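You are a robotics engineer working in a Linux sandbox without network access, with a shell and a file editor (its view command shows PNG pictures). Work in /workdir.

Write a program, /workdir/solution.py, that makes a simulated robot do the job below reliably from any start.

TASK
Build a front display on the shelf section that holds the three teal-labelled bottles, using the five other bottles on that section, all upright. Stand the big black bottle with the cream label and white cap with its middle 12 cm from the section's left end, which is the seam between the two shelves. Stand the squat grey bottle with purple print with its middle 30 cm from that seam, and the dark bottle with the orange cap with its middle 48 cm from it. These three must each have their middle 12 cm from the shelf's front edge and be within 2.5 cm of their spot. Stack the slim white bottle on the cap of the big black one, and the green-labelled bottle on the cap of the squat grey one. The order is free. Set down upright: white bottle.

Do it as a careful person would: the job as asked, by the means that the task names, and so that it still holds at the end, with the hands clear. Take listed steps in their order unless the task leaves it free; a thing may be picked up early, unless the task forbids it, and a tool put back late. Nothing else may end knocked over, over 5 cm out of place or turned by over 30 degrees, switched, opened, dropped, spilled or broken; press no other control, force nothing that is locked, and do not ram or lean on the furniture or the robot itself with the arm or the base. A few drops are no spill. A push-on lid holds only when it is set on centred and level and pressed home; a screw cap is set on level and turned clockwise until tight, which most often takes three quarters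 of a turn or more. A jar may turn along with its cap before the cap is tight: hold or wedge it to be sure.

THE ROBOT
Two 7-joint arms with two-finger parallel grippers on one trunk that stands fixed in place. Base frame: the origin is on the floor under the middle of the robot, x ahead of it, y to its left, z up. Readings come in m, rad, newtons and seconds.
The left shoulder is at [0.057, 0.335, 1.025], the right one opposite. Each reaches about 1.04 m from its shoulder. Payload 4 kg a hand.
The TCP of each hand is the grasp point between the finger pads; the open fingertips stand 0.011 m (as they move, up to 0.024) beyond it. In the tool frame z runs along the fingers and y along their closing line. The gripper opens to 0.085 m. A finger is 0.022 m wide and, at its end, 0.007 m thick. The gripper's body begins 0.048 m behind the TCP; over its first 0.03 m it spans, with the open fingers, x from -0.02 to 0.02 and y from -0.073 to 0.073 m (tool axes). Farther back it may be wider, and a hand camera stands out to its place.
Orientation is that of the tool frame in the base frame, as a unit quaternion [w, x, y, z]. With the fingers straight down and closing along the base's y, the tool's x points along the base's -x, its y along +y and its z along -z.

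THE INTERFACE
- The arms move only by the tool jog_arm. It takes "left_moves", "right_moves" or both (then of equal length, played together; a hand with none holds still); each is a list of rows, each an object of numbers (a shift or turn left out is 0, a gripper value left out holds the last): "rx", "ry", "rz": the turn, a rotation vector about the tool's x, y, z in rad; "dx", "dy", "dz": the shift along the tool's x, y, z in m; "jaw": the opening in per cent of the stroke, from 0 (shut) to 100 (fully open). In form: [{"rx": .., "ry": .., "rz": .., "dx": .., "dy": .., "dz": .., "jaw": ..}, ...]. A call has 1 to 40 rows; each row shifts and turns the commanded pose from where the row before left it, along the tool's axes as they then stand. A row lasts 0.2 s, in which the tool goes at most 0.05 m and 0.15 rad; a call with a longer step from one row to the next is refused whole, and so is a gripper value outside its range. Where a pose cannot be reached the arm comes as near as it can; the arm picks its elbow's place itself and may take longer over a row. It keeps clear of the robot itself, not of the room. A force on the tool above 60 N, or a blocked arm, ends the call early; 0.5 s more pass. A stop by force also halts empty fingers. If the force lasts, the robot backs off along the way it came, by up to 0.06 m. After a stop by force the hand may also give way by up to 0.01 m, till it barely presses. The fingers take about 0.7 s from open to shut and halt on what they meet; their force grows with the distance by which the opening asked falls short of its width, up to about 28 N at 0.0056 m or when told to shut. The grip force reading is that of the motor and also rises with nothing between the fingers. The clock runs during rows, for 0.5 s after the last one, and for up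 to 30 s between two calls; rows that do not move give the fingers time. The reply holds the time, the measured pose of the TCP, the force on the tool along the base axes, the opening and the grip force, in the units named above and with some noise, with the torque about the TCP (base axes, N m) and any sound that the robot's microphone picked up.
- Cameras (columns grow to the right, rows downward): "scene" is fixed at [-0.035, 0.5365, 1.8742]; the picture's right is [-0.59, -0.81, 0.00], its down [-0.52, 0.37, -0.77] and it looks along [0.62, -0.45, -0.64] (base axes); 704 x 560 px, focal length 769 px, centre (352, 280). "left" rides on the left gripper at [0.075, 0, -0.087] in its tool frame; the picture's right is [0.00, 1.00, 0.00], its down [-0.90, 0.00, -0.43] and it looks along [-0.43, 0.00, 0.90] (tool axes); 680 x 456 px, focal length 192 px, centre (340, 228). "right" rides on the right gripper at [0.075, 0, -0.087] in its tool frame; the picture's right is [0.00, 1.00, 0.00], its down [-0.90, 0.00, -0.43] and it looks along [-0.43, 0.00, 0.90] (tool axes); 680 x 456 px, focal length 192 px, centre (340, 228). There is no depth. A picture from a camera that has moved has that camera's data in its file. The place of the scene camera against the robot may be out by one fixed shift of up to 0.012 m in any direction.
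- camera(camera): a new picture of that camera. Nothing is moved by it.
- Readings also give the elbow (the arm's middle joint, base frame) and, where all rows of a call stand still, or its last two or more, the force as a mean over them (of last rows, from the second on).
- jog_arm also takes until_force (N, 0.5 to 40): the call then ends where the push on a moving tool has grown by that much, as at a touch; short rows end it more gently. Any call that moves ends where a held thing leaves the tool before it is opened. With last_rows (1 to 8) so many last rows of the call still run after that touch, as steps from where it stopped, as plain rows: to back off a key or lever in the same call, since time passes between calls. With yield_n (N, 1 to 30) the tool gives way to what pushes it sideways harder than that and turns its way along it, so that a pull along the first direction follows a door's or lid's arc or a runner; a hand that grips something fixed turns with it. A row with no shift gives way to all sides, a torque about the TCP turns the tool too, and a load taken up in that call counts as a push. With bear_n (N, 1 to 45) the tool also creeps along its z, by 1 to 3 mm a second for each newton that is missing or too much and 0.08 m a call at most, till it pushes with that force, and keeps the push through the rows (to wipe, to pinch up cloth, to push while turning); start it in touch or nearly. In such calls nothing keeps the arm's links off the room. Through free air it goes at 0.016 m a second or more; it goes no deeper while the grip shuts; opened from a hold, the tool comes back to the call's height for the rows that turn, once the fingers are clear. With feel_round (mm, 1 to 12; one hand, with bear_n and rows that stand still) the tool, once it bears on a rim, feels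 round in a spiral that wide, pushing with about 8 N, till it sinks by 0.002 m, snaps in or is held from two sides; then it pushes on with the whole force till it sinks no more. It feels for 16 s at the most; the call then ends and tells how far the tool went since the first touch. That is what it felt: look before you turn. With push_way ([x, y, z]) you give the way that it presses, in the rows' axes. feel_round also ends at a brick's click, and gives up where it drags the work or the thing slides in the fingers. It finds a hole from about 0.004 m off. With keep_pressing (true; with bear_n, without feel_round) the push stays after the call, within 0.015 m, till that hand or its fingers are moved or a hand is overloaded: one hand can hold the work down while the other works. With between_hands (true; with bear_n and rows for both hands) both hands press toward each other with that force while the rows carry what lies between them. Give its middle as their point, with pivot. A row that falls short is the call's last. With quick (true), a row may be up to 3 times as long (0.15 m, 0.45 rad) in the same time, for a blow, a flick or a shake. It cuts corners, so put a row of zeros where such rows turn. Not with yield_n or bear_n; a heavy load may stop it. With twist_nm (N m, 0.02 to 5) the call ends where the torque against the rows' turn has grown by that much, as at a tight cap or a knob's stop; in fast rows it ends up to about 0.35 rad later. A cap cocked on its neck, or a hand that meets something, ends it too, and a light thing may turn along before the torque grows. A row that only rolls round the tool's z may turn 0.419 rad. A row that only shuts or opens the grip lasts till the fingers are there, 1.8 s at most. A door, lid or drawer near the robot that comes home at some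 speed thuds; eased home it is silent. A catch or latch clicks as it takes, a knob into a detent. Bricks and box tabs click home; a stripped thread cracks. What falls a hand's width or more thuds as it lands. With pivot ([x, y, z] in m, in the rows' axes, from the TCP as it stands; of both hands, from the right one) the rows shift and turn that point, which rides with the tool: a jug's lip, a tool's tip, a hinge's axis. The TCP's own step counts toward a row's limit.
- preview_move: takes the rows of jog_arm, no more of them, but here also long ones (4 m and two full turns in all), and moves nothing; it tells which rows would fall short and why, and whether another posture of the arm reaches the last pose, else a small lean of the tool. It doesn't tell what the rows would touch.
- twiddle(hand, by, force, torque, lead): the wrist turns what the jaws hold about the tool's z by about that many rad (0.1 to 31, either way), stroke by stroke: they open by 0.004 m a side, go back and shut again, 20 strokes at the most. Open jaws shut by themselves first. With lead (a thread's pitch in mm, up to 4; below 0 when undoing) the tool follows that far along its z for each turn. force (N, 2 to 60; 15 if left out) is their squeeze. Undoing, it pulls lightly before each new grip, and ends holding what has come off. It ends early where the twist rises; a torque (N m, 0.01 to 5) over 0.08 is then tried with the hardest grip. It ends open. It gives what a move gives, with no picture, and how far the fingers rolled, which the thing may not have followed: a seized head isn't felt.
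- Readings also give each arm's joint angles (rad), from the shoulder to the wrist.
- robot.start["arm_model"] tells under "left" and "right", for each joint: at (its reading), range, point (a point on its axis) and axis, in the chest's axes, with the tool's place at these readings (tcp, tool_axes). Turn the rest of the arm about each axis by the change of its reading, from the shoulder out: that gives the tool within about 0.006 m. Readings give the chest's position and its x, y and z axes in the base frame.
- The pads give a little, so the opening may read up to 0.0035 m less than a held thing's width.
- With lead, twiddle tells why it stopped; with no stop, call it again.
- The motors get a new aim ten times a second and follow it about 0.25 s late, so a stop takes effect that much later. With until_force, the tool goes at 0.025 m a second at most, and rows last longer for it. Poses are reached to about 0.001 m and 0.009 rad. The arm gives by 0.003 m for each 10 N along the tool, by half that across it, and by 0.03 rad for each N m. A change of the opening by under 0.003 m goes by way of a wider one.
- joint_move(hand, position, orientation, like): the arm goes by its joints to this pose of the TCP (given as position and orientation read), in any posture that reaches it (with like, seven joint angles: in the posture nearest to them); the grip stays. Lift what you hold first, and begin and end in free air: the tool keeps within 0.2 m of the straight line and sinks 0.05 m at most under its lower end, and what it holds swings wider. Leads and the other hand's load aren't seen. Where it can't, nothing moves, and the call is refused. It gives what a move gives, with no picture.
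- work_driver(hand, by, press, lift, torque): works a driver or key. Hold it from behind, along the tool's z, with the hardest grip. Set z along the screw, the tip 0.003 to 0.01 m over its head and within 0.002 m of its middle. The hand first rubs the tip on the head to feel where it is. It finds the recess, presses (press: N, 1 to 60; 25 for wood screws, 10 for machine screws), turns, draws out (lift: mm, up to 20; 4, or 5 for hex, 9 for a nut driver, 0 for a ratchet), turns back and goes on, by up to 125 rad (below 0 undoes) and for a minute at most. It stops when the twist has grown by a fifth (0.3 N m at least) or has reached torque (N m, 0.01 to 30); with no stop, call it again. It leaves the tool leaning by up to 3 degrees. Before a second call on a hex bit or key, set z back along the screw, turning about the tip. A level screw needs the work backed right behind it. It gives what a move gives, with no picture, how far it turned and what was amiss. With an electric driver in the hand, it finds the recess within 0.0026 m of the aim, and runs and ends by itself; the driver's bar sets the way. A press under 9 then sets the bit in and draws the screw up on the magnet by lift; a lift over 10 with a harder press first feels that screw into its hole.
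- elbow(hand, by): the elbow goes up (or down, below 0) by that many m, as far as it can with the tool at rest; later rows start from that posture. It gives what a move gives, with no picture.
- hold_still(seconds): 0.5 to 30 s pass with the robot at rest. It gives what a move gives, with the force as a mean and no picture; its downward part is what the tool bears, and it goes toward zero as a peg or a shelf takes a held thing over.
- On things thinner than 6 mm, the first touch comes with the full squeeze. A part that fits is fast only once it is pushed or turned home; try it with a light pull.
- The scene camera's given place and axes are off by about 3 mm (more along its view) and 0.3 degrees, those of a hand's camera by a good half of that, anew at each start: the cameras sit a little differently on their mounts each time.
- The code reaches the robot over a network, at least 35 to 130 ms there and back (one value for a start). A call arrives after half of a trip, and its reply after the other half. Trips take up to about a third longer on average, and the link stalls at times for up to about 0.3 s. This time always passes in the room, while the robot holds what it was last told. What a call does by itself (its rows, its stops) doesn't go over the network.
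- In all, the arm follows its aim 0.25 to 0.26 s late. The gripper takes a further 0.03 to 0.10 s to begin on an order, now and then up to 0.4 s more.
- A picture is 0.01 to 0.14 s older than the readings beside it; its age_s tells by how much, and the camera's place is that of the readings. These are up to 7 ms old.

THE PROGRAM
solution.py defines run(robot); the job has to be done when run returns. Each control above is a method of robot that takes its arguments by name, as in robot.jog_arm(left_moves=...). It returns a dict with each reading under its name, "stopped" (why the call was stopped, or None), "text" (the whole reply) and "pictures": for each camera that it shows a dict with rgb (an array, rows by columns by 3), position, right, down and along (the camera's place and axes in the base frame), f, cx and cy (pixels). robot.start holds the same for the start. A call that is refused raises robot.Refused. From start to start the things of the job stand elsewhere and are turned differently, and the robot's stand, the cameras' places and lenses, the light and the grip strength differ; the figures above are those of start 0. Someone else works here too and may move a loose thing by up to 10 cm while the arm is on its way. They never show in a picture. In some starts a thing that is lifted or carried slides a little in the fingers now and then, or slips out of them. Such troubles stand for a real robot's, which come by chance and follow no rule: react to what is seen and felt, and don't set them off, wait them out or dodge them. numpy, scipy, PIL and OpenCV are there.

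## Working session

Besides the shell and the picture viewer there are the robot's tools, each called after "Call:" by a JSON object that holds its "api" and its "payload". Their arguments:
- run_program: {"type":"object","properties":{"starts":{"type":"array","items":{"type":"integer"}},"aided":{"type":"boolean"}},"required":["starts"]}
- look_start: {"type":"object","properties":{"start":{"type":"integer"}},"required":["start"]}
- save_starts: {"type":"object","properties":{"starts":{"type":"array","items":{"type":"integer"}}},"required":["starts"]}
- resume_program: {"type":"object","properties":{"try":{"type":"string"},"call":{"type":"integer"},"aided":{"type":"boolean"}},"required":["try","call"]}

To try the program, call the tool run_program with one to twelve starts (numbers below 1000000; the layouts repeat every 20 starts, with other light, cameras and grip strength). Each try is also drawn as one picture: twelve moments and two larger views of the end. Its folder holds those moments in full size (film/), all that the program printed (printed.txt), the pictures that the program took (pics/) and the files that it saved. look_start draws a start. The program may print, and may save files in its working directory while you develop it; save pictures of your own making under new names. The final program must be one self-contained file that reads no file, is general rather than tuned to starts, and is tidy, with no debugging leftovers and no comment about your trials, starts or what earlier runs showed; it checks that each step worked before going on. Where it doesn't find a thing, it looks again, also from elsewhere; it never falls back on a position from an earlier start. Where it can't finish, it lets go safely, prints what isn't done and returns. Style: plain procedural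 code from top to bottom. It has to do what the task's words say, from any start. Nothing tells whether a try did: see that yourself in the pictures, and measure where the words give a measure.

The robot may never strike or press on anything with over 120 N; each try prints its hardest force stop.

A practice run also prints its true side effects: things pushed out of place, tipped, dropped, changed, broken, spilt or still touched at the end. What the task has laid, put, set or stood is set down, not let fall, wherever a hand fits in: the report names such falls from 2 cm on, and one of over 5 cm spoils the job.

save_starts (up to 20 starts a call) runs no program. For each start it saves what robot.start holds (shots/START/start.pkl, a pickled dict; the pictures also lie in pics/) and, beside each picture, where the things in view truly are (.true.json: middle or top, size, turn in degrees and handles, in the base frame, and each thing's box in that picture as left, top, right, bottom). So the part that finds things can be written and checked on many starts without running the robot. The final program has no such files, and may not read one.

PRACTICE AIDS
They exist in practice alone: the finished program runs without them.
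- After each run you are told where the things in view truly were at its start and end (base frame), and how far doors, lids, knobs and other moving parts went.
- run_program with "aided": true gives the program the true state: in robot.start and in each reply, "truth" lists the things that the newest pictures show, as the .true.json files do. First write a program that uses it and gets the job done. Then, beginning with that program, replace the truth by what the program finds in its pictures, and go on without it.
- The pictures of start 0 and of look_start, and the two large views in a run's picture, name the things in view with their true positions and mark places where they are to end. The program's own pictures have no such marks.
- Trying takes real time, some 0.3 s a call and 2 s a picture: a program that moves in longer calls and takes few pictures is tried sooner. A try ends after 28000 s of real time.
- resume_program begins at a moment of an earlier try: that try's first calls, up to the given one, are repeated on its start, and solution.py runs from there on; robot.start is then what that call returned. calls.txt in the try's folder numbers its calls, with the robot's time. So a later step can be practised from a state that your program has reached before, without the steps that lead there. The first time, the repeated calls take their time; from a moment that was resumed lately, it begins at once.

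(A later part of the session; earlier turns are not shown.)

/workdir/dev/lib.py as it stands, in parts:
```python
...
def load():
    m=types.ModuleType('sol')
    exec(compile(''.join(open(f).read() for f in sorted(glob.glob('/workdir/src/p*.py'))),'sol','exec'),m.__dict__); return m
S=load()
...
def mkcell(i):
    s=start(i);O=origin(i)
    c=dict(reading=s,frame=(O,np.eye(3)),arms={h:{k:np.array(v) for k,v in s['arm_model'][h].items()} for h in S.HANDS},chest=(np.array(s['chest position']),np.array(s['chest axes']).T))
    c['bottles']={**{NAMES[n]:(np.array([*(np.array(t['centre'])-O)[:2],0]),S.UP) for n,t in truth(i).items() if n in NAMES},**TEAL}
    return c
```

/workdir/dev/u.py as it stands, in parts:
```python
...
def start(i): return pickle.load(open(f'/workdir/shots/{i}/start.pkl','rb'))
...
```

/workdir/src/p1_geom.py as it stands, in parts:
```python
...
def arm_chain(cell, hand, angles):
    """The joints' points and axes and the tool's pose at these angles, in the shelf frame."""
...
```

```bash
cd /workdir && cat src/p2_motion.py src/p4_plan.py
```

```text
# ---------------------------------------------------------------- moving

def measured_pose(cell, hand):
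    w, x, y, z = cell["reading"][hand + "_orientation"]
    position = np.array(cell["reading"][hand + "_position"])
    return to_shelf(cell, (position, Rotation.from_quat([x, y, z, w]).as_matrix()))


def aimed_pose(cell, hand):
    return to_shelf(cell, cell["aim"][hand])


def joint_angles(cell, hand):
    return np.array(cell["reading"][hand + "_joint angles"])


def straight(start, end):
    """The poses on the straight way between two poses."""
    rotvec = turn_between(start[1], end[1])
    count = 2 + int(np.linalg.norm(end[0] - start[0]) / 0.015 + np.linalg.norm(rotvec) / 0.08)
    share = np.linspace(0, 1, count)[:, None]
    return start[0] + share * (end[0] - start[0]), turn(share * rotvec) @ start[1]


def joined(*paths):
    return tuple(np.concatenate(part) for part in zip(*paths))


def rows_along(path, step):
    """Rows that follow a path in steps of at most `step`, with a soft start and stop."""
    positions, rotations = path
    turns = Rotation.from_matrix(rotations[1:] @ np.swapaxes(rotations[:-1], 1, 2)).as_rotvec()
    shifts = np.diff(positions, axis=0)
    lengths = np.maximum(np.linalg.norm(shifts, axis=1), 0.35 * np.linalg.norm(turns, axis=1)) + 1e-9
    for count in itertools.count(2):
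        speed = np.minimum(1, (np.minimum(np.arange(count), np.arange(count)[::-1]) + 0.6) / 4)
        if speed.sum() * step >= lengths.sum():
            break
    marks = np.interp(np.cumsum(speed) / speed.sum() * lengths.sum(),
                      np.r_[0, np.cumsum(lengths)], np.arange(len(positions)))
    rows, position, rotation = [], positions[0], rotations[0]
    for mark in marks:
        i = min(int(mark), len(lengths) - 1)
        ahead = positions[i] + (mark - i) * shifts[i], turn((mark - i) * turns[i]) @ rotations[i]
        values = np.r_[(ahead[0] - position) @ rotation, turn_between(rotation, ahead[1]) @ rotation]
        rows.append(dict(zip(("dx", "dy", "dz", "rx", "ry", "rz"), values.tolist())))
        position, rotation = ahead
    return rows


def settle_aim(cell, hand, pose):
    """Note where the tool is commanded after a move. True if it got to the pose."""
    now = measured_pose(cell, hand)
    arrived = (not cell["reading"]["stopped"] and np.linalg.norm(now[0] - pose[0]) < 0.007
               and np.linalg.norm(turn_between(now[1], pose[1])) < 0.04)
    cell["aim"][hand] = to_base(cell, pose if arrived else now)
    return arrived


def follow(cell, hand, path, step=0.035, opening=None, **options):
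    """Move the tool along a path. True if it arrived without a stop."""
    here = aimed_pose(cell, hand)
    rows = rows_along(joined(straight(here, here), path), step) + [{"dz": 0.0}]
    if opening is not None:
        rows[0]["jaw"] = min(100.0, 100 * opening / STROKE)
    for first in range(0, len(rows), 40):
        cell["reading"] = cell["robot"].jog_arm(**{hand + "_moves": rows[first:first + 40]}, **options)
        if cell["reading"]["stopped"]:
            break
    return settle_aim(cell, hand, (path[0][-1], path[1][-1]))


def move_to(cell, hand, pose, step=0.02, **options):
    return follow(cell, hand, straight(aimed_pose(cell, hand), pose), step, **options)


def set_jaws(cell, hand, opening):
    """Open or shut the fingers and give the opening that they reach."""
    rows = [{"jaw": min(100.0, 100 * opening / STROKE)}, {"dz": 0.0}]
    cell["reading"] = cell["robot"].jog_arm(**{hand + "_moves": rows})
    if cell["reading"]["stopped"]:
        cell["aim"][hand] = to_base(cell, measured_pose(cell, hand))
    return cell["reading"][hand + "_gripper_width"]


def swing_to(cell, hand, angles):
    """Go by the joints to a posture. True if the tool got to that posture's pose."""
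    pose = arm_chain(cell, hand, angles)[2]
    position, rotation = to_base(cell, pose)
    x, y, z, w = Rotation.from_matrix(rotation).as_quat().tolist()
    try:
        cell["reading"] = cell["robot"].joint_move(hand=hand, position=position.tolist(),
                                                   orientation=[w, x, y, z], like=angles.tolist())
    except cell["robot"].Refused:
        return False
    return settle_aim(cell, hand, pose)


# ---------------------------------------------------------------- planning

PITCHES = np.radians([15, 25, 35, 45, 55])
YAWS = np.radians(np.arange(-90, 91, 6))
WAITING_PLACES = [(np.array([x, -y, 0]), UP) for x in (0.09, 0.14, 0.20) for y in np.arange(0.03, 0.85, 0.06)]
DECK_CELLS = np.moveaxis(np.mgrid[0:DEPTH:0.005, 0:-WIDTH:-0.005, 0.03:1][..., 0], 0, -1).astype(np.float32)
ROUTE_SHARE = np.linspace(0, 1, 40)[:, None]
ROUTE_BASIS = BSpline(np.r_[0, 0, 0, np.linspace(0, 1, 5), 1, 1, 1], np.eye(7), 3)(ROUTE_SHARE[:, 0])[:, 1:-1]


def opening_for(name):
    return min(STROKE, 2 * kind_of(name)["radius"] + 0.018)


def grasp_poses(name, place):
    """The tool poses that hold a bottle at a place, by pitch and by direction."""
    foot, axis = place
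    toward = heading(YAWS) if is_upright(place) else turn(0.15 * YAWS[:, None] * axis) @ -UP
    rotations = tool_axes(toward, axis, PITCHES[:, None])
    positions = foot + kind_of(name)["grip"] * axis - PAD_LEAD * rotations[..., 2]
    return positions, rotations


def risk(gap):
    """The cost of passing with so small a gap, counted in moves."""
    return np.where(gap > -0.001, 4 * np.exp(-np.maximum(gap, -0.001) / 0.005), np.inf)


def grasp_costs(cell, name, place, others, memo):
    """The cost of each of grasp_poses among the other bottles, by hand, pitch and direction."""
    key = (name, place[0].tobytes(), place[1].tobytes())
    if key not in memo:
        poses, balls = grasp_poses(name, place), hand_balls(opening_for(name))
        swept = [backed(poses, by) for by in (0, APPROACH / 2, APPROACH)]
        centres = np.concatenate([ball_centres(pose, balls) for pose in swept], -2)
        radii = np.tile(balls[:, 3], len(swept))
        wrist = backed(poses, WRIST_BACK)[0]
        under_lip = np.clip(wrist[..., 0] + wrist[..., 2] - HEADROOM + 0.16, 0, 0.1)
        cost = (0.3 * risk((gap_to_shelf(centres) - radii).min(-1)) + 10 * under_lip
                + 0.1 * YAWS ** 2 + 0.5 * (PITCHES[:, None] - 0.45) ** 2)
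        reach = [np.min([reach_margin(cell, hand, pose) for pose in swept], 0) for hand in HANDS]
        memo[key] = centres, radii, cost + 0.05 * risk(np.array(reach) / 5 + 0.002)
    centres, radii, cost = memo[key]
    for other, at in others.items():
        pair = (key, other, at[0].tobytes(), at[1].tobytes())
        if pair not in memo:
            memo[pair] = risk((gap_to_bottle(centres, other, at) - radii).min(-1))
        cost = cost + memo[pair]
    return cost


def without(bottles, *names):
    return {name: place for name, place in bottles.items() if name not in names}


def has_room(name, place, others):
    """Whether a bottle can be put at a place without meeting another one."""
    if place[0][2] > 0.05:
        return True
    kind = kind_of(name)
    centres = place[0] + np.array([[0.02], [kind["height"] - 0.02]]) * place[1]
    return all(np.abs(at[0] - place[0]).max() > 0.17 or gap_to_bottle(centres, other, at).min() > kind["radius"] + 0.008
               for other, at in others.items())


def low_ways(name, place, others):
    """A map, in 5 mm cells, of where a bottle can be carried without lifting it over another."""
    radius = kind_of(name)["radius"]
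    gap = np.min([gap_to_bottle(DECK_CELLS, *other) for other in others.items()], 0) - radius
    distance = np.linalg.norm(DECK_CELLS[..., :2] - place[0][:2], axis=-1)
    free = (gap > 0.012) & (DECK_CELLS[..., 0] > 0.04) & (DECK_CELLS[..., 0] < DEPTH - radius)
    regions = cv2.connectedComponents((free | (distance < 0.015)).astype(np.uint8))[1]
    return regions == regions.flat[distance.argmin()]


def rests_on(bottles, top, base, within):
    if top not in bottles or base not in bottles or not (is_upright(bottles[top]) and is_upright(bottles[base])):
        return False
    offset = bottles[top][0] - bottles[base][0]
    return offset[2] > 0.05 and np.linalg.norm(offset[:2]) < within


def goal_of(bottles, name):
    if name in SPOTS:
        return np.array([*SPOTS[name], 0.0]), UP
    base = STANDS_ON[name]
    return bottles[base][0] + kind_of(base)["height"] * UP, UP


def is_done(bottles, name):
    if name in STANDS_ON:
        return is_done(bottles, STANDS_ON[name]) and rests_on(bottles, name, STANDS_ON[name], STACK_TOLERANCE)
    return (name in bottles and is_upright(bottles[name])
            and np.linalg.norm(bottles[name][0] - goal_of(bottles, name)[0]) < SPOT_TOLERANCE)


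def open_jobs(bottles):
    """The bottles that are not yet in the display and can be brought there."""
    return [name for name in MOVABLE
            if name in bottles and STANDS_ON.get(name, name) in bottles and not is_done(bottles, name)]


def moves_from(cell, bottles, memo):
    """The moves that can be made next, to a goal or to a waiting place: (cost, bottle, target)."""
    for name in open_jobs(bottles):
        others = without(bottles, name)
        pick = grasp_costs(cell, name, bottles[name], others, memo).min(-1)
        if np.isinf(pick.min()) or any(rests_on(bottles, top, name, 0.04) for top in STANDS_ON):
            continue
        has_goal = name in SPOTS or is_done(bottles, STANDS_ON[name])
        low = low_ways(name, bottles[name], others)
        clutter = 0.4 * sum(bottles[other][0][0] < 0.15 for other in open_jobs(bottles) if other != name)
        for target in ([goal_of(bottles, name)] if has_goal else []) + WAITING_PLACES:
            put = grasp_costs(cell, name, target, others, memo).min(-1)
            cost = 1 + (pick + put).min() + 0.5 * np.linalg.norm(target[0] - bottles[name][0])
            if np.isfinite(cost) and has_room(name, target, others):
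                over = target[0][2] < 0.05 and not low[round(target[0][0] / 0.005), round(-target[0][1] / 0.005)]
                yield cost + clutter + 1.5 * over, name, target


def cost_to_go(cell, bottles, memo):
    """A low estimate of the cost of the moves that remain."""
    jobs, total = open_jobs(bottles), 0
    for name in jobs:
        key = (name, bottles[name][0].tobytes(), *jobs)
        if key not in memo:
            base = STANDS_ON.get(name, name)
            goal = goal_of(bottles, base)
            sure = without({**without(bottles, *jobs), base: goal}, name)
            pick = grasp_costs(cell, name, bottles[name], sure, memo).min()
            memo[key] = 1 + min(pick, 1.4) + 0.5 * np.linalg.norm(goal[0] - bottles[name][0])
        total += memo[key]
    return total


def next_move(cell, barred, memo):
    """The first move of the best order found for the rest of the job, or None."""
    tick = itertools.count()
    queue, seen, best = [(0, next(tick), 0, cell["bottles"], None)], set(), None
    while queue and len(seen) < 120:
        _, _, spent, bottles, first = heapq.heappop(queue)
        key = b"".join(place[0].tobytes() for place in bottles.values())
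        if key in seen:
            continue
        seen.add(key)
        if not open_jobs(bottles):
            return first
        for cost, name, target in moves_from(cell, bottles, memo):
            if first or (name, target[0].tobytes()) not in barred:
                after, start = {**bottles, name: target}, first or (name, target)
                estimate = spent + cost + 1.3 * cost_to_go(cell, after, memo)
                heapq.heappush(queue, (estimate, next(tick), spent + cost, after, start))
                rank = len(open_jobs(after)), spent + cost
                if rank[0] < len(open_jobs(cell["bottles"])) and (best is None or rank < best[0]):
                    best = rank, start


def route(cell, hand, start, end, balls, bottles, loaded=False):
    """A smooth path between two poses that keeps clear; a load stays low over the deck.

    The path is the straight one bent by a spline of shifts and turns about the vertical,
    which is found by repeated sampling. Gives None if no clear path is found.
    """
    line = start[0] + ROUTE_SHARE * (end[0] - start[0])
    swing = turn(ROUTE_SHARE * turn_between(start[1], end[1])) @ start[1]
    gaps = clearance((line, swing), balls, bottles)
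    if not loaded and gaps.min() > min(0.03, gaps[0] - 0.001, gaps[-1] - 0.001) \
            and reach_margin(cell, hand, (line, swing)).min() > 0:
        return line, swing
    elbow = arm_chain(cell, hand, READY)[0][1] + [0.15, 0, 0.27]
    rng = np.random.default_rng(0)
    scale = np.array([0.06, 0.04, 0.06, 0.25])
    bends = scale * (rng.normal(size=(240, 1, 4)) + 0.5 * rng.normal(size=(240, 5, 4)))
    bends[0] = 0
    for _ in range(26):
        bend = ROUTE_BASIS @ bends
        paths = line + bend[..., :3], turn(bend[..., 3:] * UP) @ swing
        wrist = backed(paths, WRIST_BACK)[0]
        forearm = wrist[..., None, :] + unit(elbow - wrist)[..., None, :] * np.array([[0.05], [0.1], [0.16]])
        gaps = clearance(paths, balls, bottles)
        margins = np.minimum(gap_to_shelf(forearm).min(-1) - 0.07, reach_margin(cell, hand, paths))
        steps = np.linalg.norm(np.diff(paths[0], axis=1), axis=-1) + 0.05 * np.abs(np.diff(bend[..., 3]))
        toll = 1 + 60 * np.maximum(0, 1 - gaps / 0.022) ** 2 + 60 * np.maximum(0, 1 - margins / 0.015) ** 2
        if loaded:
            toll += 60 * np.maximum(0, paths[0][..., 2] - line[:, 2].min())
            toll += 600 * np.maximum(0, 0.05 - paths[0][..., 0])
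        costs = (toll[:, 1:] * (steps + 0.003)).sum(1) + 20 * (steps ** 2).sum(1)
        order = np.argsort(costs + 100 * np.maximum(0, 0.006 - gaps.min(1)))
        elite = bends[order[:12]]
        mixed = np.tensordot(rng.normal(size=(72, 12)), elite - elite.mean(0), 1) / 3
        noise = rng.normal(size=mixed.shape) * (0.4 * elite.std(0) + 0.03 * scale)
        bends = np.concatenate([elite[:4], elite[:4].mean(0) + mixed + noise])
    best = gaps[order[0]]
    if best.min() < min(0.006, best[0] - 0.001, best[-1] - 0.001):
        return None
    return paths[0][order[0]], paths[1][order[0]]


def lookout_pose(cell, hand, pose):
    """A pose in the free air before the shelf that looks toward the given one."""
    fingers = pose[1][:, 2]
    yaw = np.clip(np.arctan2(fingers[1], abs(fingers[0])), -0.6, 0.6)
    position = pose[0] - max(0.1, pose[0][0]) * heading(yaw)
    lookout = np.array([0, position[1], max(0.19, position[2] + 0.06)]), tool_axes(heading(yaw), UP, 0.4)
    shoulder = arm_chain(cell, hand, READY)[0][1]
    for _ in range(10):
        if reach_margin(cell, hand, lookout) > 0.015:
            break
        wrist = backed(lookout, WRIST_BACK)[0]
        ease = UP if np.linalg.norm(wrist - shoulder) < 0.3 else unit((shoulder - wrist) * [1, 1, 0])
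        lookout = lookout[0] + 0.02 * ease, lookout[1]
    return lookout


def best_posture(cell, hand, path):
    """The posture, reachable from the ready one, that follows a path with the least strain."""
    best = np.inf, None
    for angles in postures_at(cell, hand, (path[0][0], path[1][0])):
        if best[0] > 0.25 and swing_is_clear(cell, hand, READY, angles, cell["bottles"]):
            best = min(best, (rehearse(cell, hand, angles, path), angles), key=lambda option: option[0])
    return best


def place_in_tool(pose, place):
    return (place[0] - pose[0]) @ pose[1], place[1] @ pose[1]


def loaded_balls(name, held):
    return np.vstack([hand_balls(2 * kind_of(name)["radius"]), bottle_balls(name, held)])


def plan_transfer(cell, name, target, memo):
    """Choose hand, grasp, posture and paths that bring a bottle to a place, or None."""
    bottles = cell["bottles"]
    source, others, empty = bottles[name], without(bottles, name), hand_balls(opening_for(name))
    pick, put = (grasp_costs(cell, name, place, others, memo) for place in (source, target))
    costs = pick[..., :, None] + put[..., None, :] + 0.05 * np.abs(YAWS[:, None] - YAWS)
    best = np.inf, None
    for _ in range(8):
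        h, pitch, i, j = np.unravel_index(costs.argmin(), costs.shape)
        cost, hand = costs[h, pitch, i, j], HANDS[h]
        if cost + 0.8 >= best[0]:
            break
        costs[h, pitch, max(0, i - 2):i + 3, max(0, j - 4):j + 5] = np.inf
        grasp = tuple(part[pitch, i] for part in grasp_poses(name, source))
        release = tuple(part[pitch, j] for part in grasp_poses(name, target))
        near, lifted, hover, away = backed(grasp, APPROACH), raised(grasp, HOVER), raised(release, HOVER), backed(release, APPROACH)
        reach = route(cell, hand, lookout_pose(cell, hand, grasp), near, empty, bottles)
        carry = reach and route(cell, hand, lifted, hover, loaded_balls(name, place_in_tool(grasp, source)), others, True)
        if carry:
            whole = joined(reach, straight(near, grasp), carry, straight(hover, away),
                           straight(away, lookout_pose(cell, hand, release)))
            strain, posture = best_posture(cell, hand, whole)
            if cost + strain < best[0]:
                best = cost + strain, dict(hand=hand, posture=posture, reach=reach, grasp=grasp, release=release)
    return best[1]
```

```bash
cd /workdir && cat src/p5_job.py src/stub.py src/hooks.py dev/u.py dev/lib.py dev/t5.py dev/mont.py
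```

```text
# ---------------------------------------------------------------- the job

def go_ready(cell, hand):
    """Draw a hand out of the shelf and bring its arm to the ready posture."""
    if np.abs(joint_angles(cell, hand) - READY).max() < 0.3:
        return True
    balls, ready = hand_balls(STROKE), arm_chain(cell, hand, READY)[2]
    for _ in range(4):
        here = aimed_pose(cell, hand)
        if here[0][0] < 0.03 and swing_is_clear(cell, hand, joint_angles(cell, hand), READY, cell["bottles"]):
            break
        goal = lookout_pose(cell, hand, here)
        if np.linalg.norm(goal[0] - here[0]) < 0.12 and here[0][0] < 0.03:
            goal = ready
        path = route(cell, hand, here, goal, balls, cell["bottles"])
        follow(cell, hand, path or straight(here, backed(here, 0.04)))
    return swing_to(cell, hand, READY)


def take_up(cell, name, plan):
    hand, grasp, source = plan["hand"], plan["grasp"], cell["bottles"][name]
    if not swing_to(cell, hand, plan["posture"]):
        return None
    set_jaws(cell, hand, opening_for(name))
    if look(cell, hand):
        return None
    if not follow(cell, hand, plan["reach"]) or look(cell, hand):
        return None
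    grasp = grasp[0] + cell["bottles"][name][0] - source[0], grasp[1]
    if move_to(cell, hand, grasp, 0.015) and not look(cell, hand):
        if abs(set_jaws(cell, hand, 0) - 2 * kind_of(name)["radius"]) < 0.005:
            return place_in_tool(measured_pose(cell, hand), cell["bottles"].pop(name))
        set_jaws(cell, hand, opening_for(name))
    move_to(cell, hand, backed(grasp, APPROACH))
    return None


def pose_for(held, target, rotation):
    rotation = turn(np.cross(rotation @ held[1], target[1])) @ rotation
    return target[0] - rotation @ held[0], rotation


def transfer(cell, name, target, plan):
    hand = plan["hand"]
    held = take_up(cell, name, plan)
    if held is None:
        return
    ok = move_to(cell, hand, raised(aimed_pose(cell, hand), HOVER), 0.008)
    if ok:
        held = held_place(cell, hand, name, held)
        path = route(cell, hand, aimed_pose(cell, hand), raised(pose_for(held, target, plan["release"][1]), HOVER),
                     loaded_balls(name, held), cell["bottles"], True)
        ok = path and follow(cell, hand, path, 0.02)
    if ok:
        held = held_place(cell, hand, name, held)
        release = pose_for(held, target, plan["release"][1])
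        ok = move_to(cell, hand, raised(release, 0.01), 0.008)
    if ok:
        move_to(cell, hand, raised(release, -0.008), 0.003, until_force=3)
    set_jaws(cell, hand, opening_for(name))
    look(cell, hand)
    move_to(cell, hand, backed(aimed_pose(cell, hand), APPROACH), 0.015)
    look(cell, hand)


def survey(cell):
    for hand, ys in (("left", (-0.05, -0.27)), ("right", (-0.68, -0.48))):
        for y in ys:
            pose = lookout_pose(cell, hand, (np.array([0.1, y, 0]), tool_axes(heading(0), UP, 0.4)))
            for angles in postures_at(cell, hand, pose):
                if swing_is_clear(cell, hand, joint_angles(cell, hand), angles, cell["bottles"]):
                    swing_to(cell, hand, angles)
                    set_jaws(cell, hand, STROKE)
                    look(cell, hand)
                    break
        go_ready(cell, hand)


def run(robot):
    start = robot.start
    cell = dict(robot=robot, reading=start, frame=(np.zeros(3), np.eye(3)), bottles={},
                chest=(np.array(start["chest position"]), np.array(start["chest axes"]).T),
                arms={hand: {key: np.array(value) for key, value in start["arm_model"][hand].items()} for hand in HANDS})
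    cell["aim"] = {hand: measured_pose(cell, hand) for hand in HANDS}
    for hand in HANDS:
        position, rotation = aimed_pose(cell, hand)
        move_to(cell, hand, (np.array([0.27, *position[1:]]), rotation), 0.035)
        swing_to(cell, hand, READY)
    find_shelf(cell)
    survey(cell)
    for _ in range(16):
        memo, barred = {}, set()
        plan = None
        while not plan and len(barred) < 3:
            move = next_move(cell, barred, memo)
            if not move:
                return
            barred.add((move[0], move[1][0].tobytes()))
            plan = plan_transfer(cell, *move, memo)
        if not plan:
            return
        transfer(cell, *move, plan)
        go_ready(cell, plan["hand"])


def find_shelf(cell):
    cell['frame'] = (DEV['O'], np.eye(3))
    cell['reading'] = cell['robot'].hold_still(seconds=0.5)
    for i, p in enumerate([(.211, -.43), (.267, -.416), (.254, -.475)]):
        cell['bottles']['teal %d' % i] = (np.array([*p, 0.]), UP)
    for h in HANDS: look(cell, h)


def look(cell, hand):
    cell['robot'].camera(camera=hand); changed = False
    for n, p in DEV['true'].items():
        old = cell['bottles'].get(n)
        changed |= old is None or np.linalg.norm(old[0] - p[0]) > .006
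        cell['bottles'][n] = (p[0], UP) if p[1][2] > .99 else p
        if p[0][2] < -.05: del cell['bottles'][n]
    return changed


def held_place(cell, hand, name, held):
    cell['robot'].camera(camera=hand)
    return place_in_tool(measured_pose(cell, hand), DEV['true'][name])


# ======== development hooks ========
import pickle as _pk, time as _time, traceback as _tb
np.set_printoptions(precision=3, suppress=True, linewidth=250)
DEV = dict(true={}, log=[], cell=None, name=None, t=0, out=[])
_N = {'collagen bottle': 'black', 'zinc bottle': 'grey', 'lutein bottle': 'orange', 'calcium bottle': 'white', 'spirulina bottle': 'green'}
def say(*a): DEV['out'].append('%6.1f ' % DEV['t'] + ' '.join(map(str, a)))
def _truth(r):
    T = r.get('truth') or []
    for t in T:
        if 'main shelf' in t['name'] and 'O' not in DEV: DEV['O'] = np.array([t['top'][0] - .15, t['top'][1] + .471, .93])
    caps = [np.array(t['centre']) for t in T if t['name'] == 'bottle cap']
    for t in T:
        if t['name'] in _N and t['centre'][1] < DEV['O'][1] + .3:
            c = np.array(t['centre']); ax = UP
            if t['tilt'] > 1 and caps:
                k = min(caps, key=lambda k: abs(np.linalg.norm(k - c) - .043))
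                if np.linalg.norm(k - c) < .052: ax = unit(k - c)
            DEV['true'][_N[t['name']]] = (c - DEV['O'] - ax * max(t['size']) / 2, ax); DEV.setdefault('tilt', {})[_N[t['name']]] = t['tilt']
class _Robot:
    def __init__(s, r): s.r = r; s.start = r.start; s.Refused = r.Refused; _truth(r.start); s.last = r.start
    def __getattr__(s, k):
        def f(**kw):
            try: r = getattr(s.r, k)(**kw)
            except s.Refused as e: say('REFUSED', k, e); raise
            old = dict(DEV['true']); _truth(r); DEV['t'] = r.get('time_s', DEV['t'])
            if 'time_s' in r: s.last = r
            h = kw.get('hand') or kw.get('camera') or ('left' if 'left_moves' in kw else 'right')
            DEV['log'].append(dict(call=k, kw=kw, hand=h, name=DEV['name'], true=dict(DEV['true']), O=DEV.get('O'), truth=r.get('truth'), read={a: b for a, b in s.last.items() if a not in ('pictures', 'truth', 'arm_model')},
                pic={c: {a: b for a, b in p.items() if a != 'rgb'} for c, p in r.get('pictures', {}).items()}, belief=DEV['cell'] and dict(DEV['cell']['bottles']), frame=DEV['cell'] and DEV['cell']['frame']))
            if k != 'camera' and 'time_s' in r:
                extra = [l[:110] for l in r['text'].split('\n') if not l.startswith(('left', 'right', 'chest', 'time', 'head'))]
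                p = measured_pose({**DEV['cell'], 'reading': r}, h) if DEV['cell'] else (np.array(r[h + '_position']), np.eye(3))
                n = DEV['name']; rel = ''
                if n in DEV['true'] and r[h + '_grasp_force'] > 5:
                    rel = 'rel %s tilt %s' % (((DEV['true'][n][0] - p[0]) * 1000).round().astype(int), DEV['tilt'][n])
                say('  ', k[:5], h[0], p[0], 'w %.1f' % (1000 * r[h + '_gripper_width']), 'q', np.round(r[h + '_joint angles'], 1), rel, ('!! %s' % extra) if extra else '')
            elif k == 'camera': say('   camera', h, '#%d' % sum(l['call'] == 'camera' for l in DEV['log']))
            for n in old:
                if np.linalg.norm(old[n][0] - DEV['true'][n][0]) > .004 and not (n == DEV['name'] and s.last.get(h + '_grasp_force', 0) > 5 and s.last.get(h + '_gripper_width', 0) > .02):
                    say('TRUE MOVE', n, old[n][0], '->', *DEV['true'][n], DEV['tilt'][n])
            return r
        return f
def _short(v):
    if isinstance(v, dict): return {k: _short(x) for k, x in v.items() if k in ('hand', 'posture', 'grasp', 'release')} if 'posture' in v else {k: _short(x) for k, x in v.items()}
    if isinstance(v, (tuple, list)): return [_short(x) for x in v]
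    if isinstance(v, np.ndarray): return v.round(3).tolist() if v.ndim == 1 else ('z', v[:, 2].round(2).tolist()) if v.shape == (3, 3) else '...'
    if isinstance(v, (float, np.floating)): return round(float(v), 3)
    return v
def _wrap(k):
    g = globals()[k]
    def f(cell, *a, **kw):
        DEV['cell'] = cell; t = _time.process_time(); before = dict(cell['bottles'])
        if k == 'transfer': DEV['name'] = a[0]
        r = g(cell, *a, **kw)
        if k not in ('look', 'follow', 'swing_to') or bool(r) == (k == 'look'): say(k.upper(), _short(r), 'cpu %.1f' % (_time.process_time() - t))
        if k in ('look', 'survey'):
            for n in {*before, *cell['bottles']}:
                a_, b_ = before.get(n), cell['bottles'].get(n)
                if a_ is None or b_ is None or np.linalg.norm(a_[0] - b_[0]) > .003: say('   SEEN', n, _short(b_))
        if k == 'find_shelf': say('FRAME', cell['frame'][0], cell['frame'][1][:, 0])
        return r
    globals()[k] = f
for _k in ('next_move', 'plan_transfer', 'transfer', 'look', 'held_place', 'take_up', 'follow', 'swing_to', 'find_shelf', 'survey', 'carry', 'set_down', 'go_ready'):
    if _k in globals(): _wrap(_k)
_run = run
def run(robot):
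    try: _run(_Robot(robot))
    except Exception: say('CRASH', _tb.format_exc()); print('CRASH')
    finally:
        say('END belief', _short(DEV['cell']['bottles'])); say('END true', _short(DEV['true']))
        _pk.dump(DEV['log'], open('log.pkl', 'wb')); open('dev.txt', 'w').write('\n'.join(DEV['out']) + '\n')
import json,pickle,numpy as np,cv2
def start(i): return pickle.load(open(f'/workdir/shots/{i}/start.pkl','rb'))
def truth(i):
    T={}
    for c in ['scene','left','right']:
        for t in json.load(open(f'/workdir/shots/{i}/pics/000_{c}.true.json'))['things']: T[t['name']]=t
    return T
def origin(i):
    t=truth(i)['right bay main shelf']['top']; return np.array([t[0]-.15,t[1]+.471,.93])
def ray(p,u,v):
    d=np.array(p['along'])+(u-p['cx'])/p['f']*np.array(p['right'])+(v-p['cy'])/p['f']*np.array(p['down']); return d/np.linalg.norm(d)
def proj(p,X):
    d=np.asarray(X)-np.array(p['position']); z=d@np.array(p['along'])
    return np.stack([p['cx']+p['f']*(d@np.array(p['right']))/z,p['cy']+p['f']*(d@np.array(p['down']))/z],-1)
def tri(obs):
    A=np.zeros((3,3));b=np.zeros(3)
    for o,d in obs:
        M=np.eye(3)-np.outer(d,d);A+=M;b+=M@o
    X=np.linalg.solve(A,b); return X,[round(float(np.linalg.norm(np.cross(X-o,d))),4) for o,d in obs]
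import glob,sys,time
from u import *
import types
def load():
    m=types.ModuleType('sol')
    exec(compile(''.join(open(f).read() for f in sorted(glob.glob('/workdir/src/p*.py'))),'sol','exec'),m.__dict__); return m
S=load()
np.set_printoptions(precision=3,suppress=True,linewidth=200)
NAMES={'collagen bottle':'black','zinc bottle':'grey','lutein bottle':'orange','calcium bottle':'white','spirulina bottle':'green'}
TEAL={'teal %d'%i:(np.array([*p,0.]),S.UP) for i,p in enumerate([(.211,-.43),(.267,-.416),(.254,-.475)])}
def mkcell(i):
    s=start(i);O=origin(i)
    c=dict(reading=s,frame=(O,np.eye(3)),arms={h:{k:np.array(v) for k,v in s['arm_model'][h].items()} for h in S.HANDS},chest=(np.array(s['chest position']),np.array(s['chest axes']).T))
    c['bottles']={**{NAMES[n]:(np.array([*(np.array(t['centre'])-O)[:2],0]),S.UP) for n,t in truth(i).items() if n in NAMES},**TEAL}
    return c
from lib import *
c=mkcell(0);print(S.to_base(c,S.arm_chain(c,'left',S.READY)[2]))
bp=S.best_posture;rt=S.route
def bp2(*a):
    r=bp(*a);print(' strain %.2f'%r[0],end='');return r
def rt2(c,h,a,b,balls,B,loaded=False):
    r=rt(c,h,a,b,balls,B,loaded)
    print(' [none]' if r is None else ' [gap %.0f z+%.0f x%.0f]'%(1000*S.clearance(r,balls,B).min(),1000*(r[0][:,2].max()-max(a[0][2],b[0][2])),1000*r[0][:,0].min()),end='');return r
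S.best_posture=bp2;S.route=rt2
for i in map(int,sys.argv[1:]):
    c=mkcell(i);print('start',i)
    while True:
        t=time.time();memo={};m=S.next_move(c,(),memo)
        if not m: break
        n,tg=m;print(' ',n,tg[0],end='');p=S.plan_transfer(c,n,tg,memo);print('',p and (p['hand'],p['posture'].round(1)),'t %.1f'%(time.time()-t));c['bottles'][n]=tg
import sys,cv2,numpy as np
out=sys.argv[1]; cols=int(sys.argv[2]); sc=float(sys.argv[3]); fs=sys.argv[4:]
ims=[]
for f in fs:
    im=cv2.imread(f); im=np.clip(im*(170/np.percentile(im,90)),0,255).astype(np.uint8)
    im=cv2.resize(im,(int(680*sc),int(456*sc)),interpolation=cv2.INTER_AREA if sc<1 else cv2.INTER_CUBIC); cv2.putText(im,f.split('/')[-1],(3,14),0,.5,(0,255,255)); ims.append(im)
while len(ims)%cols: ims.append(ims[0]*0)
cv2.imwrite(out,np.vstack([np.hstack(ims[i:i+cols]) for i in range(0,len(ims),cols)]))
```

```bash
cd /workdir && awk '$1>=270 && $1<=312' runs/005_start9/dev.txt | cut -c1-260; echo; awk '$1>=150 && $1<=175' runs/005_start2/dev.txt | cut -c1-300
```

```text
 271.4    jog_a r [-0.001 -0.663  0.34 ] w 72.7 q [ 1.6 -0.4  1.1  1.9  1.4  0.8 -1.3]  
 276.7    joint r [-0.285 -0.683  0.28 ] w 72.7 q [-0.2 -0.9 -0.   2.3  0.   0.5 -0. ]  
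 276.7 GO_READY True cpu 0.0
 276.7 NEXT_MOVE ['green', [[0.12, -0.3, 0.088], [0.0, 0.0, 1.0]]] cpu 0.2
 276.7 PLAN_TRANSFER {'hand': 'left', 'posture': [-0.845, 0.327, -0.318, 1.887, 1.766, -0.944, -1.073], 'grasp': [[0.197, -0.029, 0.047], ('z', [0.66, -0.48, -0.57])], 'release': [[0.116, -0.299, 0.135], ('z', [0.8, -0.17, -0.57])]} cpu 2.0
 284.7    joint l [0.    0.083 0.19 ] w 63.7 q [-0.8  0.3 -0.3  1.9  1.8 -1.  -1.1]  
 285.9    jog_a l [0.    0.083 0.19 ] w 70.7 q [-0.8  0.3 -0.3  1.9  1.8 -1.  -1.1]  
 285.9    camera left #42
 288.6    jog_a l [0.15  0.004 0.087] w 70.7 q [-0.4  0.6 -0.2  1.5  2.  -0.6 -1.4]  
 288.6    camera left #43
 291.2    jog_a l [ 0.197 -0.029  0.047] w 70.7 q [-0.3  0.8 -0.2  1.4  2.  -0.5 -1.4]  
 291.2    camera left #44
 292.6    jog_a l [ 0.197 -0.029  0.047] w 51.4 q [-0.3  0.8 -0.2  1.4  2.  -0.5 -1.4] rel [  3  -2 -47] tilt 0 
 292.6 TAKE_UP [[-0.036, -0.0, 0.03], [0.822, -0.002, -0.57]] cpu 0.0
 294.6    jog_a l [ 0.197 -0.029  0.065] w 51.4 q [-0.3  0.7 -0.2  1.4  2.  -0.6 -1.5] rel [  3  -2 -47] tilt 0 
 294.6    camera left #45
 294.6 HELD_PLACE [[-0.036, -0.0, 0.03], [0.822, -0.002, -0.57]] cpu 0.0
 301.7    jog_a l [ 0.116 -0.3    0.154] w 51.4 q [ 1.   0.6  0.6  1.5 -0.1  0.2 -0.3] rel [  4  -1 -74] tilt 0 
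 301.7 TRUE MOVE grey [ 0.12 -0.3  -0.  ] -> [ 0.127 -0.317  0.011] [ 0.218 -0.381  0.898] 26
 301.7    camera left #46
 301.7 HELD_PLACE [[-0.059, 0.0, 0.045], [0.824, -0.001, -0.567]] cpu 0.0
 303.7    jog_a l [ 0.115 -0.3    0.172] w 51.4 q [ 1.   0.6  0.6  1.4 -0.1  0.3 -0.3] rel [  4  -1 -74] tilt 0 
 305.2    jog_a l [ 0.116 -0.3    0.171] w 51.4 q [ 1.   0.6  0.6  1.4 -0.1  0.3 -0.3] rel [  4  -1 -75] tilt 0 !! ['stopped in row 5 (left hand): the force on the tool changed by as much as was asked; the commanded pose now li']
 305.2 FOLLOW False cpu 0.0
 306.6    jog_a l [ 0.116 -0.3    0.171] w 70.6 q [ 1.   0.6  0.6  1.4 -0.1  0.3 -0.3]  !! ['heard: thud, thud']
 306.6 TRUE MOVE grey [ 0.128 -0.316  0.009] -> [ 0.132 -0.329  0.027] [ 0.621 -0.783  0.   ] 90
 306.6 TRUE MOVE green [ 0.12  -0.301  0.096] -> [ 0.059 -0.355  0.026] [-0.385  0.923  0.   ] 90
 306.6    camera left #47
 306.6 LOOK True cpu 0.0
 306.6    SEEN grey [[0.132, -0.329, 0.027], [0.621, -0.783, 0.0]]
 306.6    SEEN green [[0.058, -0.355, 0.026], [-0.406, 0.914, 0.0]]
 309.2    jog_a l [ 0.06  -0.288  0.21 ] w 70.6 q [ 1.2  0.4  0.8  1.6  0.   0.3 -0.4]  !! ['heard: thud, thud, thud']
 309.2 TRUE MOVE green [ 0.058 -0.355  0.026] -> [-0.359 -0.398 -0.948] [0. 0. 1.] 90
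 309.2    camera left #48
 309.2 LOOK True cpu 0.0
 309.2    SEEN green None
 309.2 TRANSFER None cpu 0.7
 311.8    jog_a l [ 0.    -0.267  0.27 ] w 70.6 q [ 1.7  0.3  1.4  1.8  0.2  0.1 -0.6]  

 150.0    jog_a r [ 0.116 -0.301  0.046] w 53.5 q [-1.6 -0.9 -2.5  1.6 -1.8 -0.4  0.9] rel [  5   1 -46] tilt 0 !! ['stopped in row 8 (right hand): the force on the tool changed by as much as was asked; the commanded pose now l']
 150.0 FOLLOW False cpu 0.0
 151.1    jog_a r [ 0.116 -0.301  0.046] w 72.4 q [-1.6 -0.9 -2.5  1.6 -1.8 -0.4  0.9]  
 151.1    camera right #26
 151.1 LOOK True cpu 0.0
 151.1    SEEN grey [[0.12, -0.3, -0.0], [0.0, 0.0, 1.0]]
 153.7    jog_a r [ 0.054 -0.314  0.074] w 72.4 q [-1.5 -0.7 -2.6  1.7 -1.8 -0.6  0.9]  
 153.7    camera right #27
 153.7 TRANSFER None cpu 0.7
 156.2    jog_a r [ 0.001 -0.335  0.19 ] w 72.4 q [-1.4 -0.5 -2.6  1.7 -1.9 -0.8  1.2]  
 160.6    jog_a r [-0.083 -0.867  0.275] w 72.4 q [-1.2  0.8 -3.1  2.4 -2.  -2.   1.3]  
 160.6 FOLLOW False cpu 0.0
 161.6    jog_a r [-0.082 -0.87   0.276] w 72.4 q [-1.2  0.8 -3.1  2.4 -2.  -2.1  1.3]  
 161.6 FOLLOW False cpu 0.0
 162.6    jog_a r [-0.082 -0.872  0.278] w 72.4 q [-1.2  0.8 -3.1  2.4 -2.  -2.1  1.3]  
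 162.6 FOLLOW False cpu 0.0
 168.9    joint r [ 0.085 -0.808  0.321] w 72.4 q [-0.5 -0.4 -0.7  2.4 -0.9 -0.5  0.1]  !! ['stops so far: 1', 'stopped (right hand): the arm was blocked; the commanded pose is now the measured one']
 168.9 SWING_TO False cpu 0.0
 168.9 GO_READY False cpu 0.0
 168.9 NEXT_MOVE ['white', [[0.12, -0.118, 0.117], [0.0, 0.0, 1.0]]] cpu 0.4
 168.9 PLAN_TRANSFER {'hand': 'left', 'posture': [1.19, -1.25, 0.883, 2.307, 0.792, 0.638, 0.066], 'grasp': [[0.244, -0.263, 0.049], ('z', [0.25, -0.78, -0.57])], 'release': [[0.116, -0.117, 0.166], ('z', [0.78, -0.25, -0.57])]} cpu 2.6
```

```bash
cd /workdir && python3 - <<'E'
import re
def sub(f,a,b):
    s=open(f).read(); assert a in s,(f,a); open(f,'w').write(s.replace(a,b))
def setfn(f,name,new):
    s=open(f).read(); m=re.search(r'^def %s\(.*?(?=^\n\n(?:def |# ---)|\Z)'%name,s,re.S|re.M); assert m,name
    open(f,'w').write(s[:m.start()]+new.strip('\n')+'\n'+s[m.end():])
open('dev/ed.py','w').write('''import re
def sub(f,a,b):
    f='/workdir/src/'+f; s=open(f).read(); assert a in s,(f,a); open(f,'w').write(s.replace(a,b))
def setfn(f,name,new):
    f='/workdir/src/'+f; s=open(f).read(); m=re.search(r'^def %s\\(.*?(?=^\\n\\n(?:def |# ---)|\\Z)'%name,s,re.S|re.M); assert m,name
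    open(f,'w').write(s[:m.start()]+new.strip('\\n')+'\\n'+s[m.end():] if new else s[:m.start()]+s[m.end()+2:])
''')
E
cd dev && python3 - <<'E'
from ed import *
from lib import *
c=mkcell(0);print(c['arms']['left']['range'].T); print(S.arm_chain(c,'left',S.READY)[0]+c['frame'][0])
import pickle,glob
# elbow / wrist closeness to mast in the logged runs
m=[]
for f in glob.glob('../runs/*/log.pkl'):
    for l in pickle.load(open(f,'rb')):
        r=l.get('read')
        if r:
            for h in S.HANDS: m.append((round(float(np.hypot(*r[h+'_elbow'][:2])),3),tuple(r[h+'_elbow'])))
print(sorted(set(m))[:6])
E
grep -h -B1 REFUSED ../runs/005_start2/dev.txt | cut -c1-250 | head; cat ../shots/0/pics/000_scene.json | head -c 600
```

```text
[[-3.054 -2.199 -3.054  0.035 -3.054 -2.042 -3.054]
 [ 3.054  2.199  3.054  2.531  3.054  2.042  3.054]]
[[ 0.06   0.33   0.896]
 [ 0.059  0.336  1.025]
 [-0.104  0.309  1.155]
 [-0.264  0.27   1.286]
 [-0.06   0.305  1.311]
 [ 0.043  0.326  1.324]
 [ 0.195  0.356  1.262]]
[(0.053, (0.0515, -0.0122, 1.2981)), (0.055, (0.0544, -0.0107, 1.2969)), (0.057, (0.0309, -0.0481, 1.3379)), (0.059, (0.0571, -0.0156, 1.3062)), (0.06, (0.0278, -0.0531, 1.3385)), (0.062, (0.0344, 0.0518, 1.34))]
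  35.8    camera right #5
  35.8 REFUSED joint_move it found no way there; nothing moved
{"position": [-0.035, 0.5365, 1.8742], "right": [-0.5867, -0.8098, 0.0], "down": [-0.5167, 0.3743, -0.77], "along": [0.6236, -0.4518, -0.638], "f": 769.3, "cx": 352.0, "cy": 280.0, "age_s": 0.042}
```

```bash
cd /workdir && ls runs/005_start2 runs/005_start2/film | head -40; python3 dev/mont.py /tmp/m.png 2 1 $(ls runs/005_start2/film/*.png | sed -n '2p;5p;7p;8p')
```

```text
runs/005_start2:
calls.txt
dev.txt
film
film.png
log.pkl
pics
printed.txt
solution.py

runs/005_start2/film:
00_0s.png
01_20s.png
02_40s.png
03_56s.png
04_78s.png
05_94s.png
06_116s.png
07_135s.png
08_169s.png
09_193s.png
10_234s.png
11_255s.png
```

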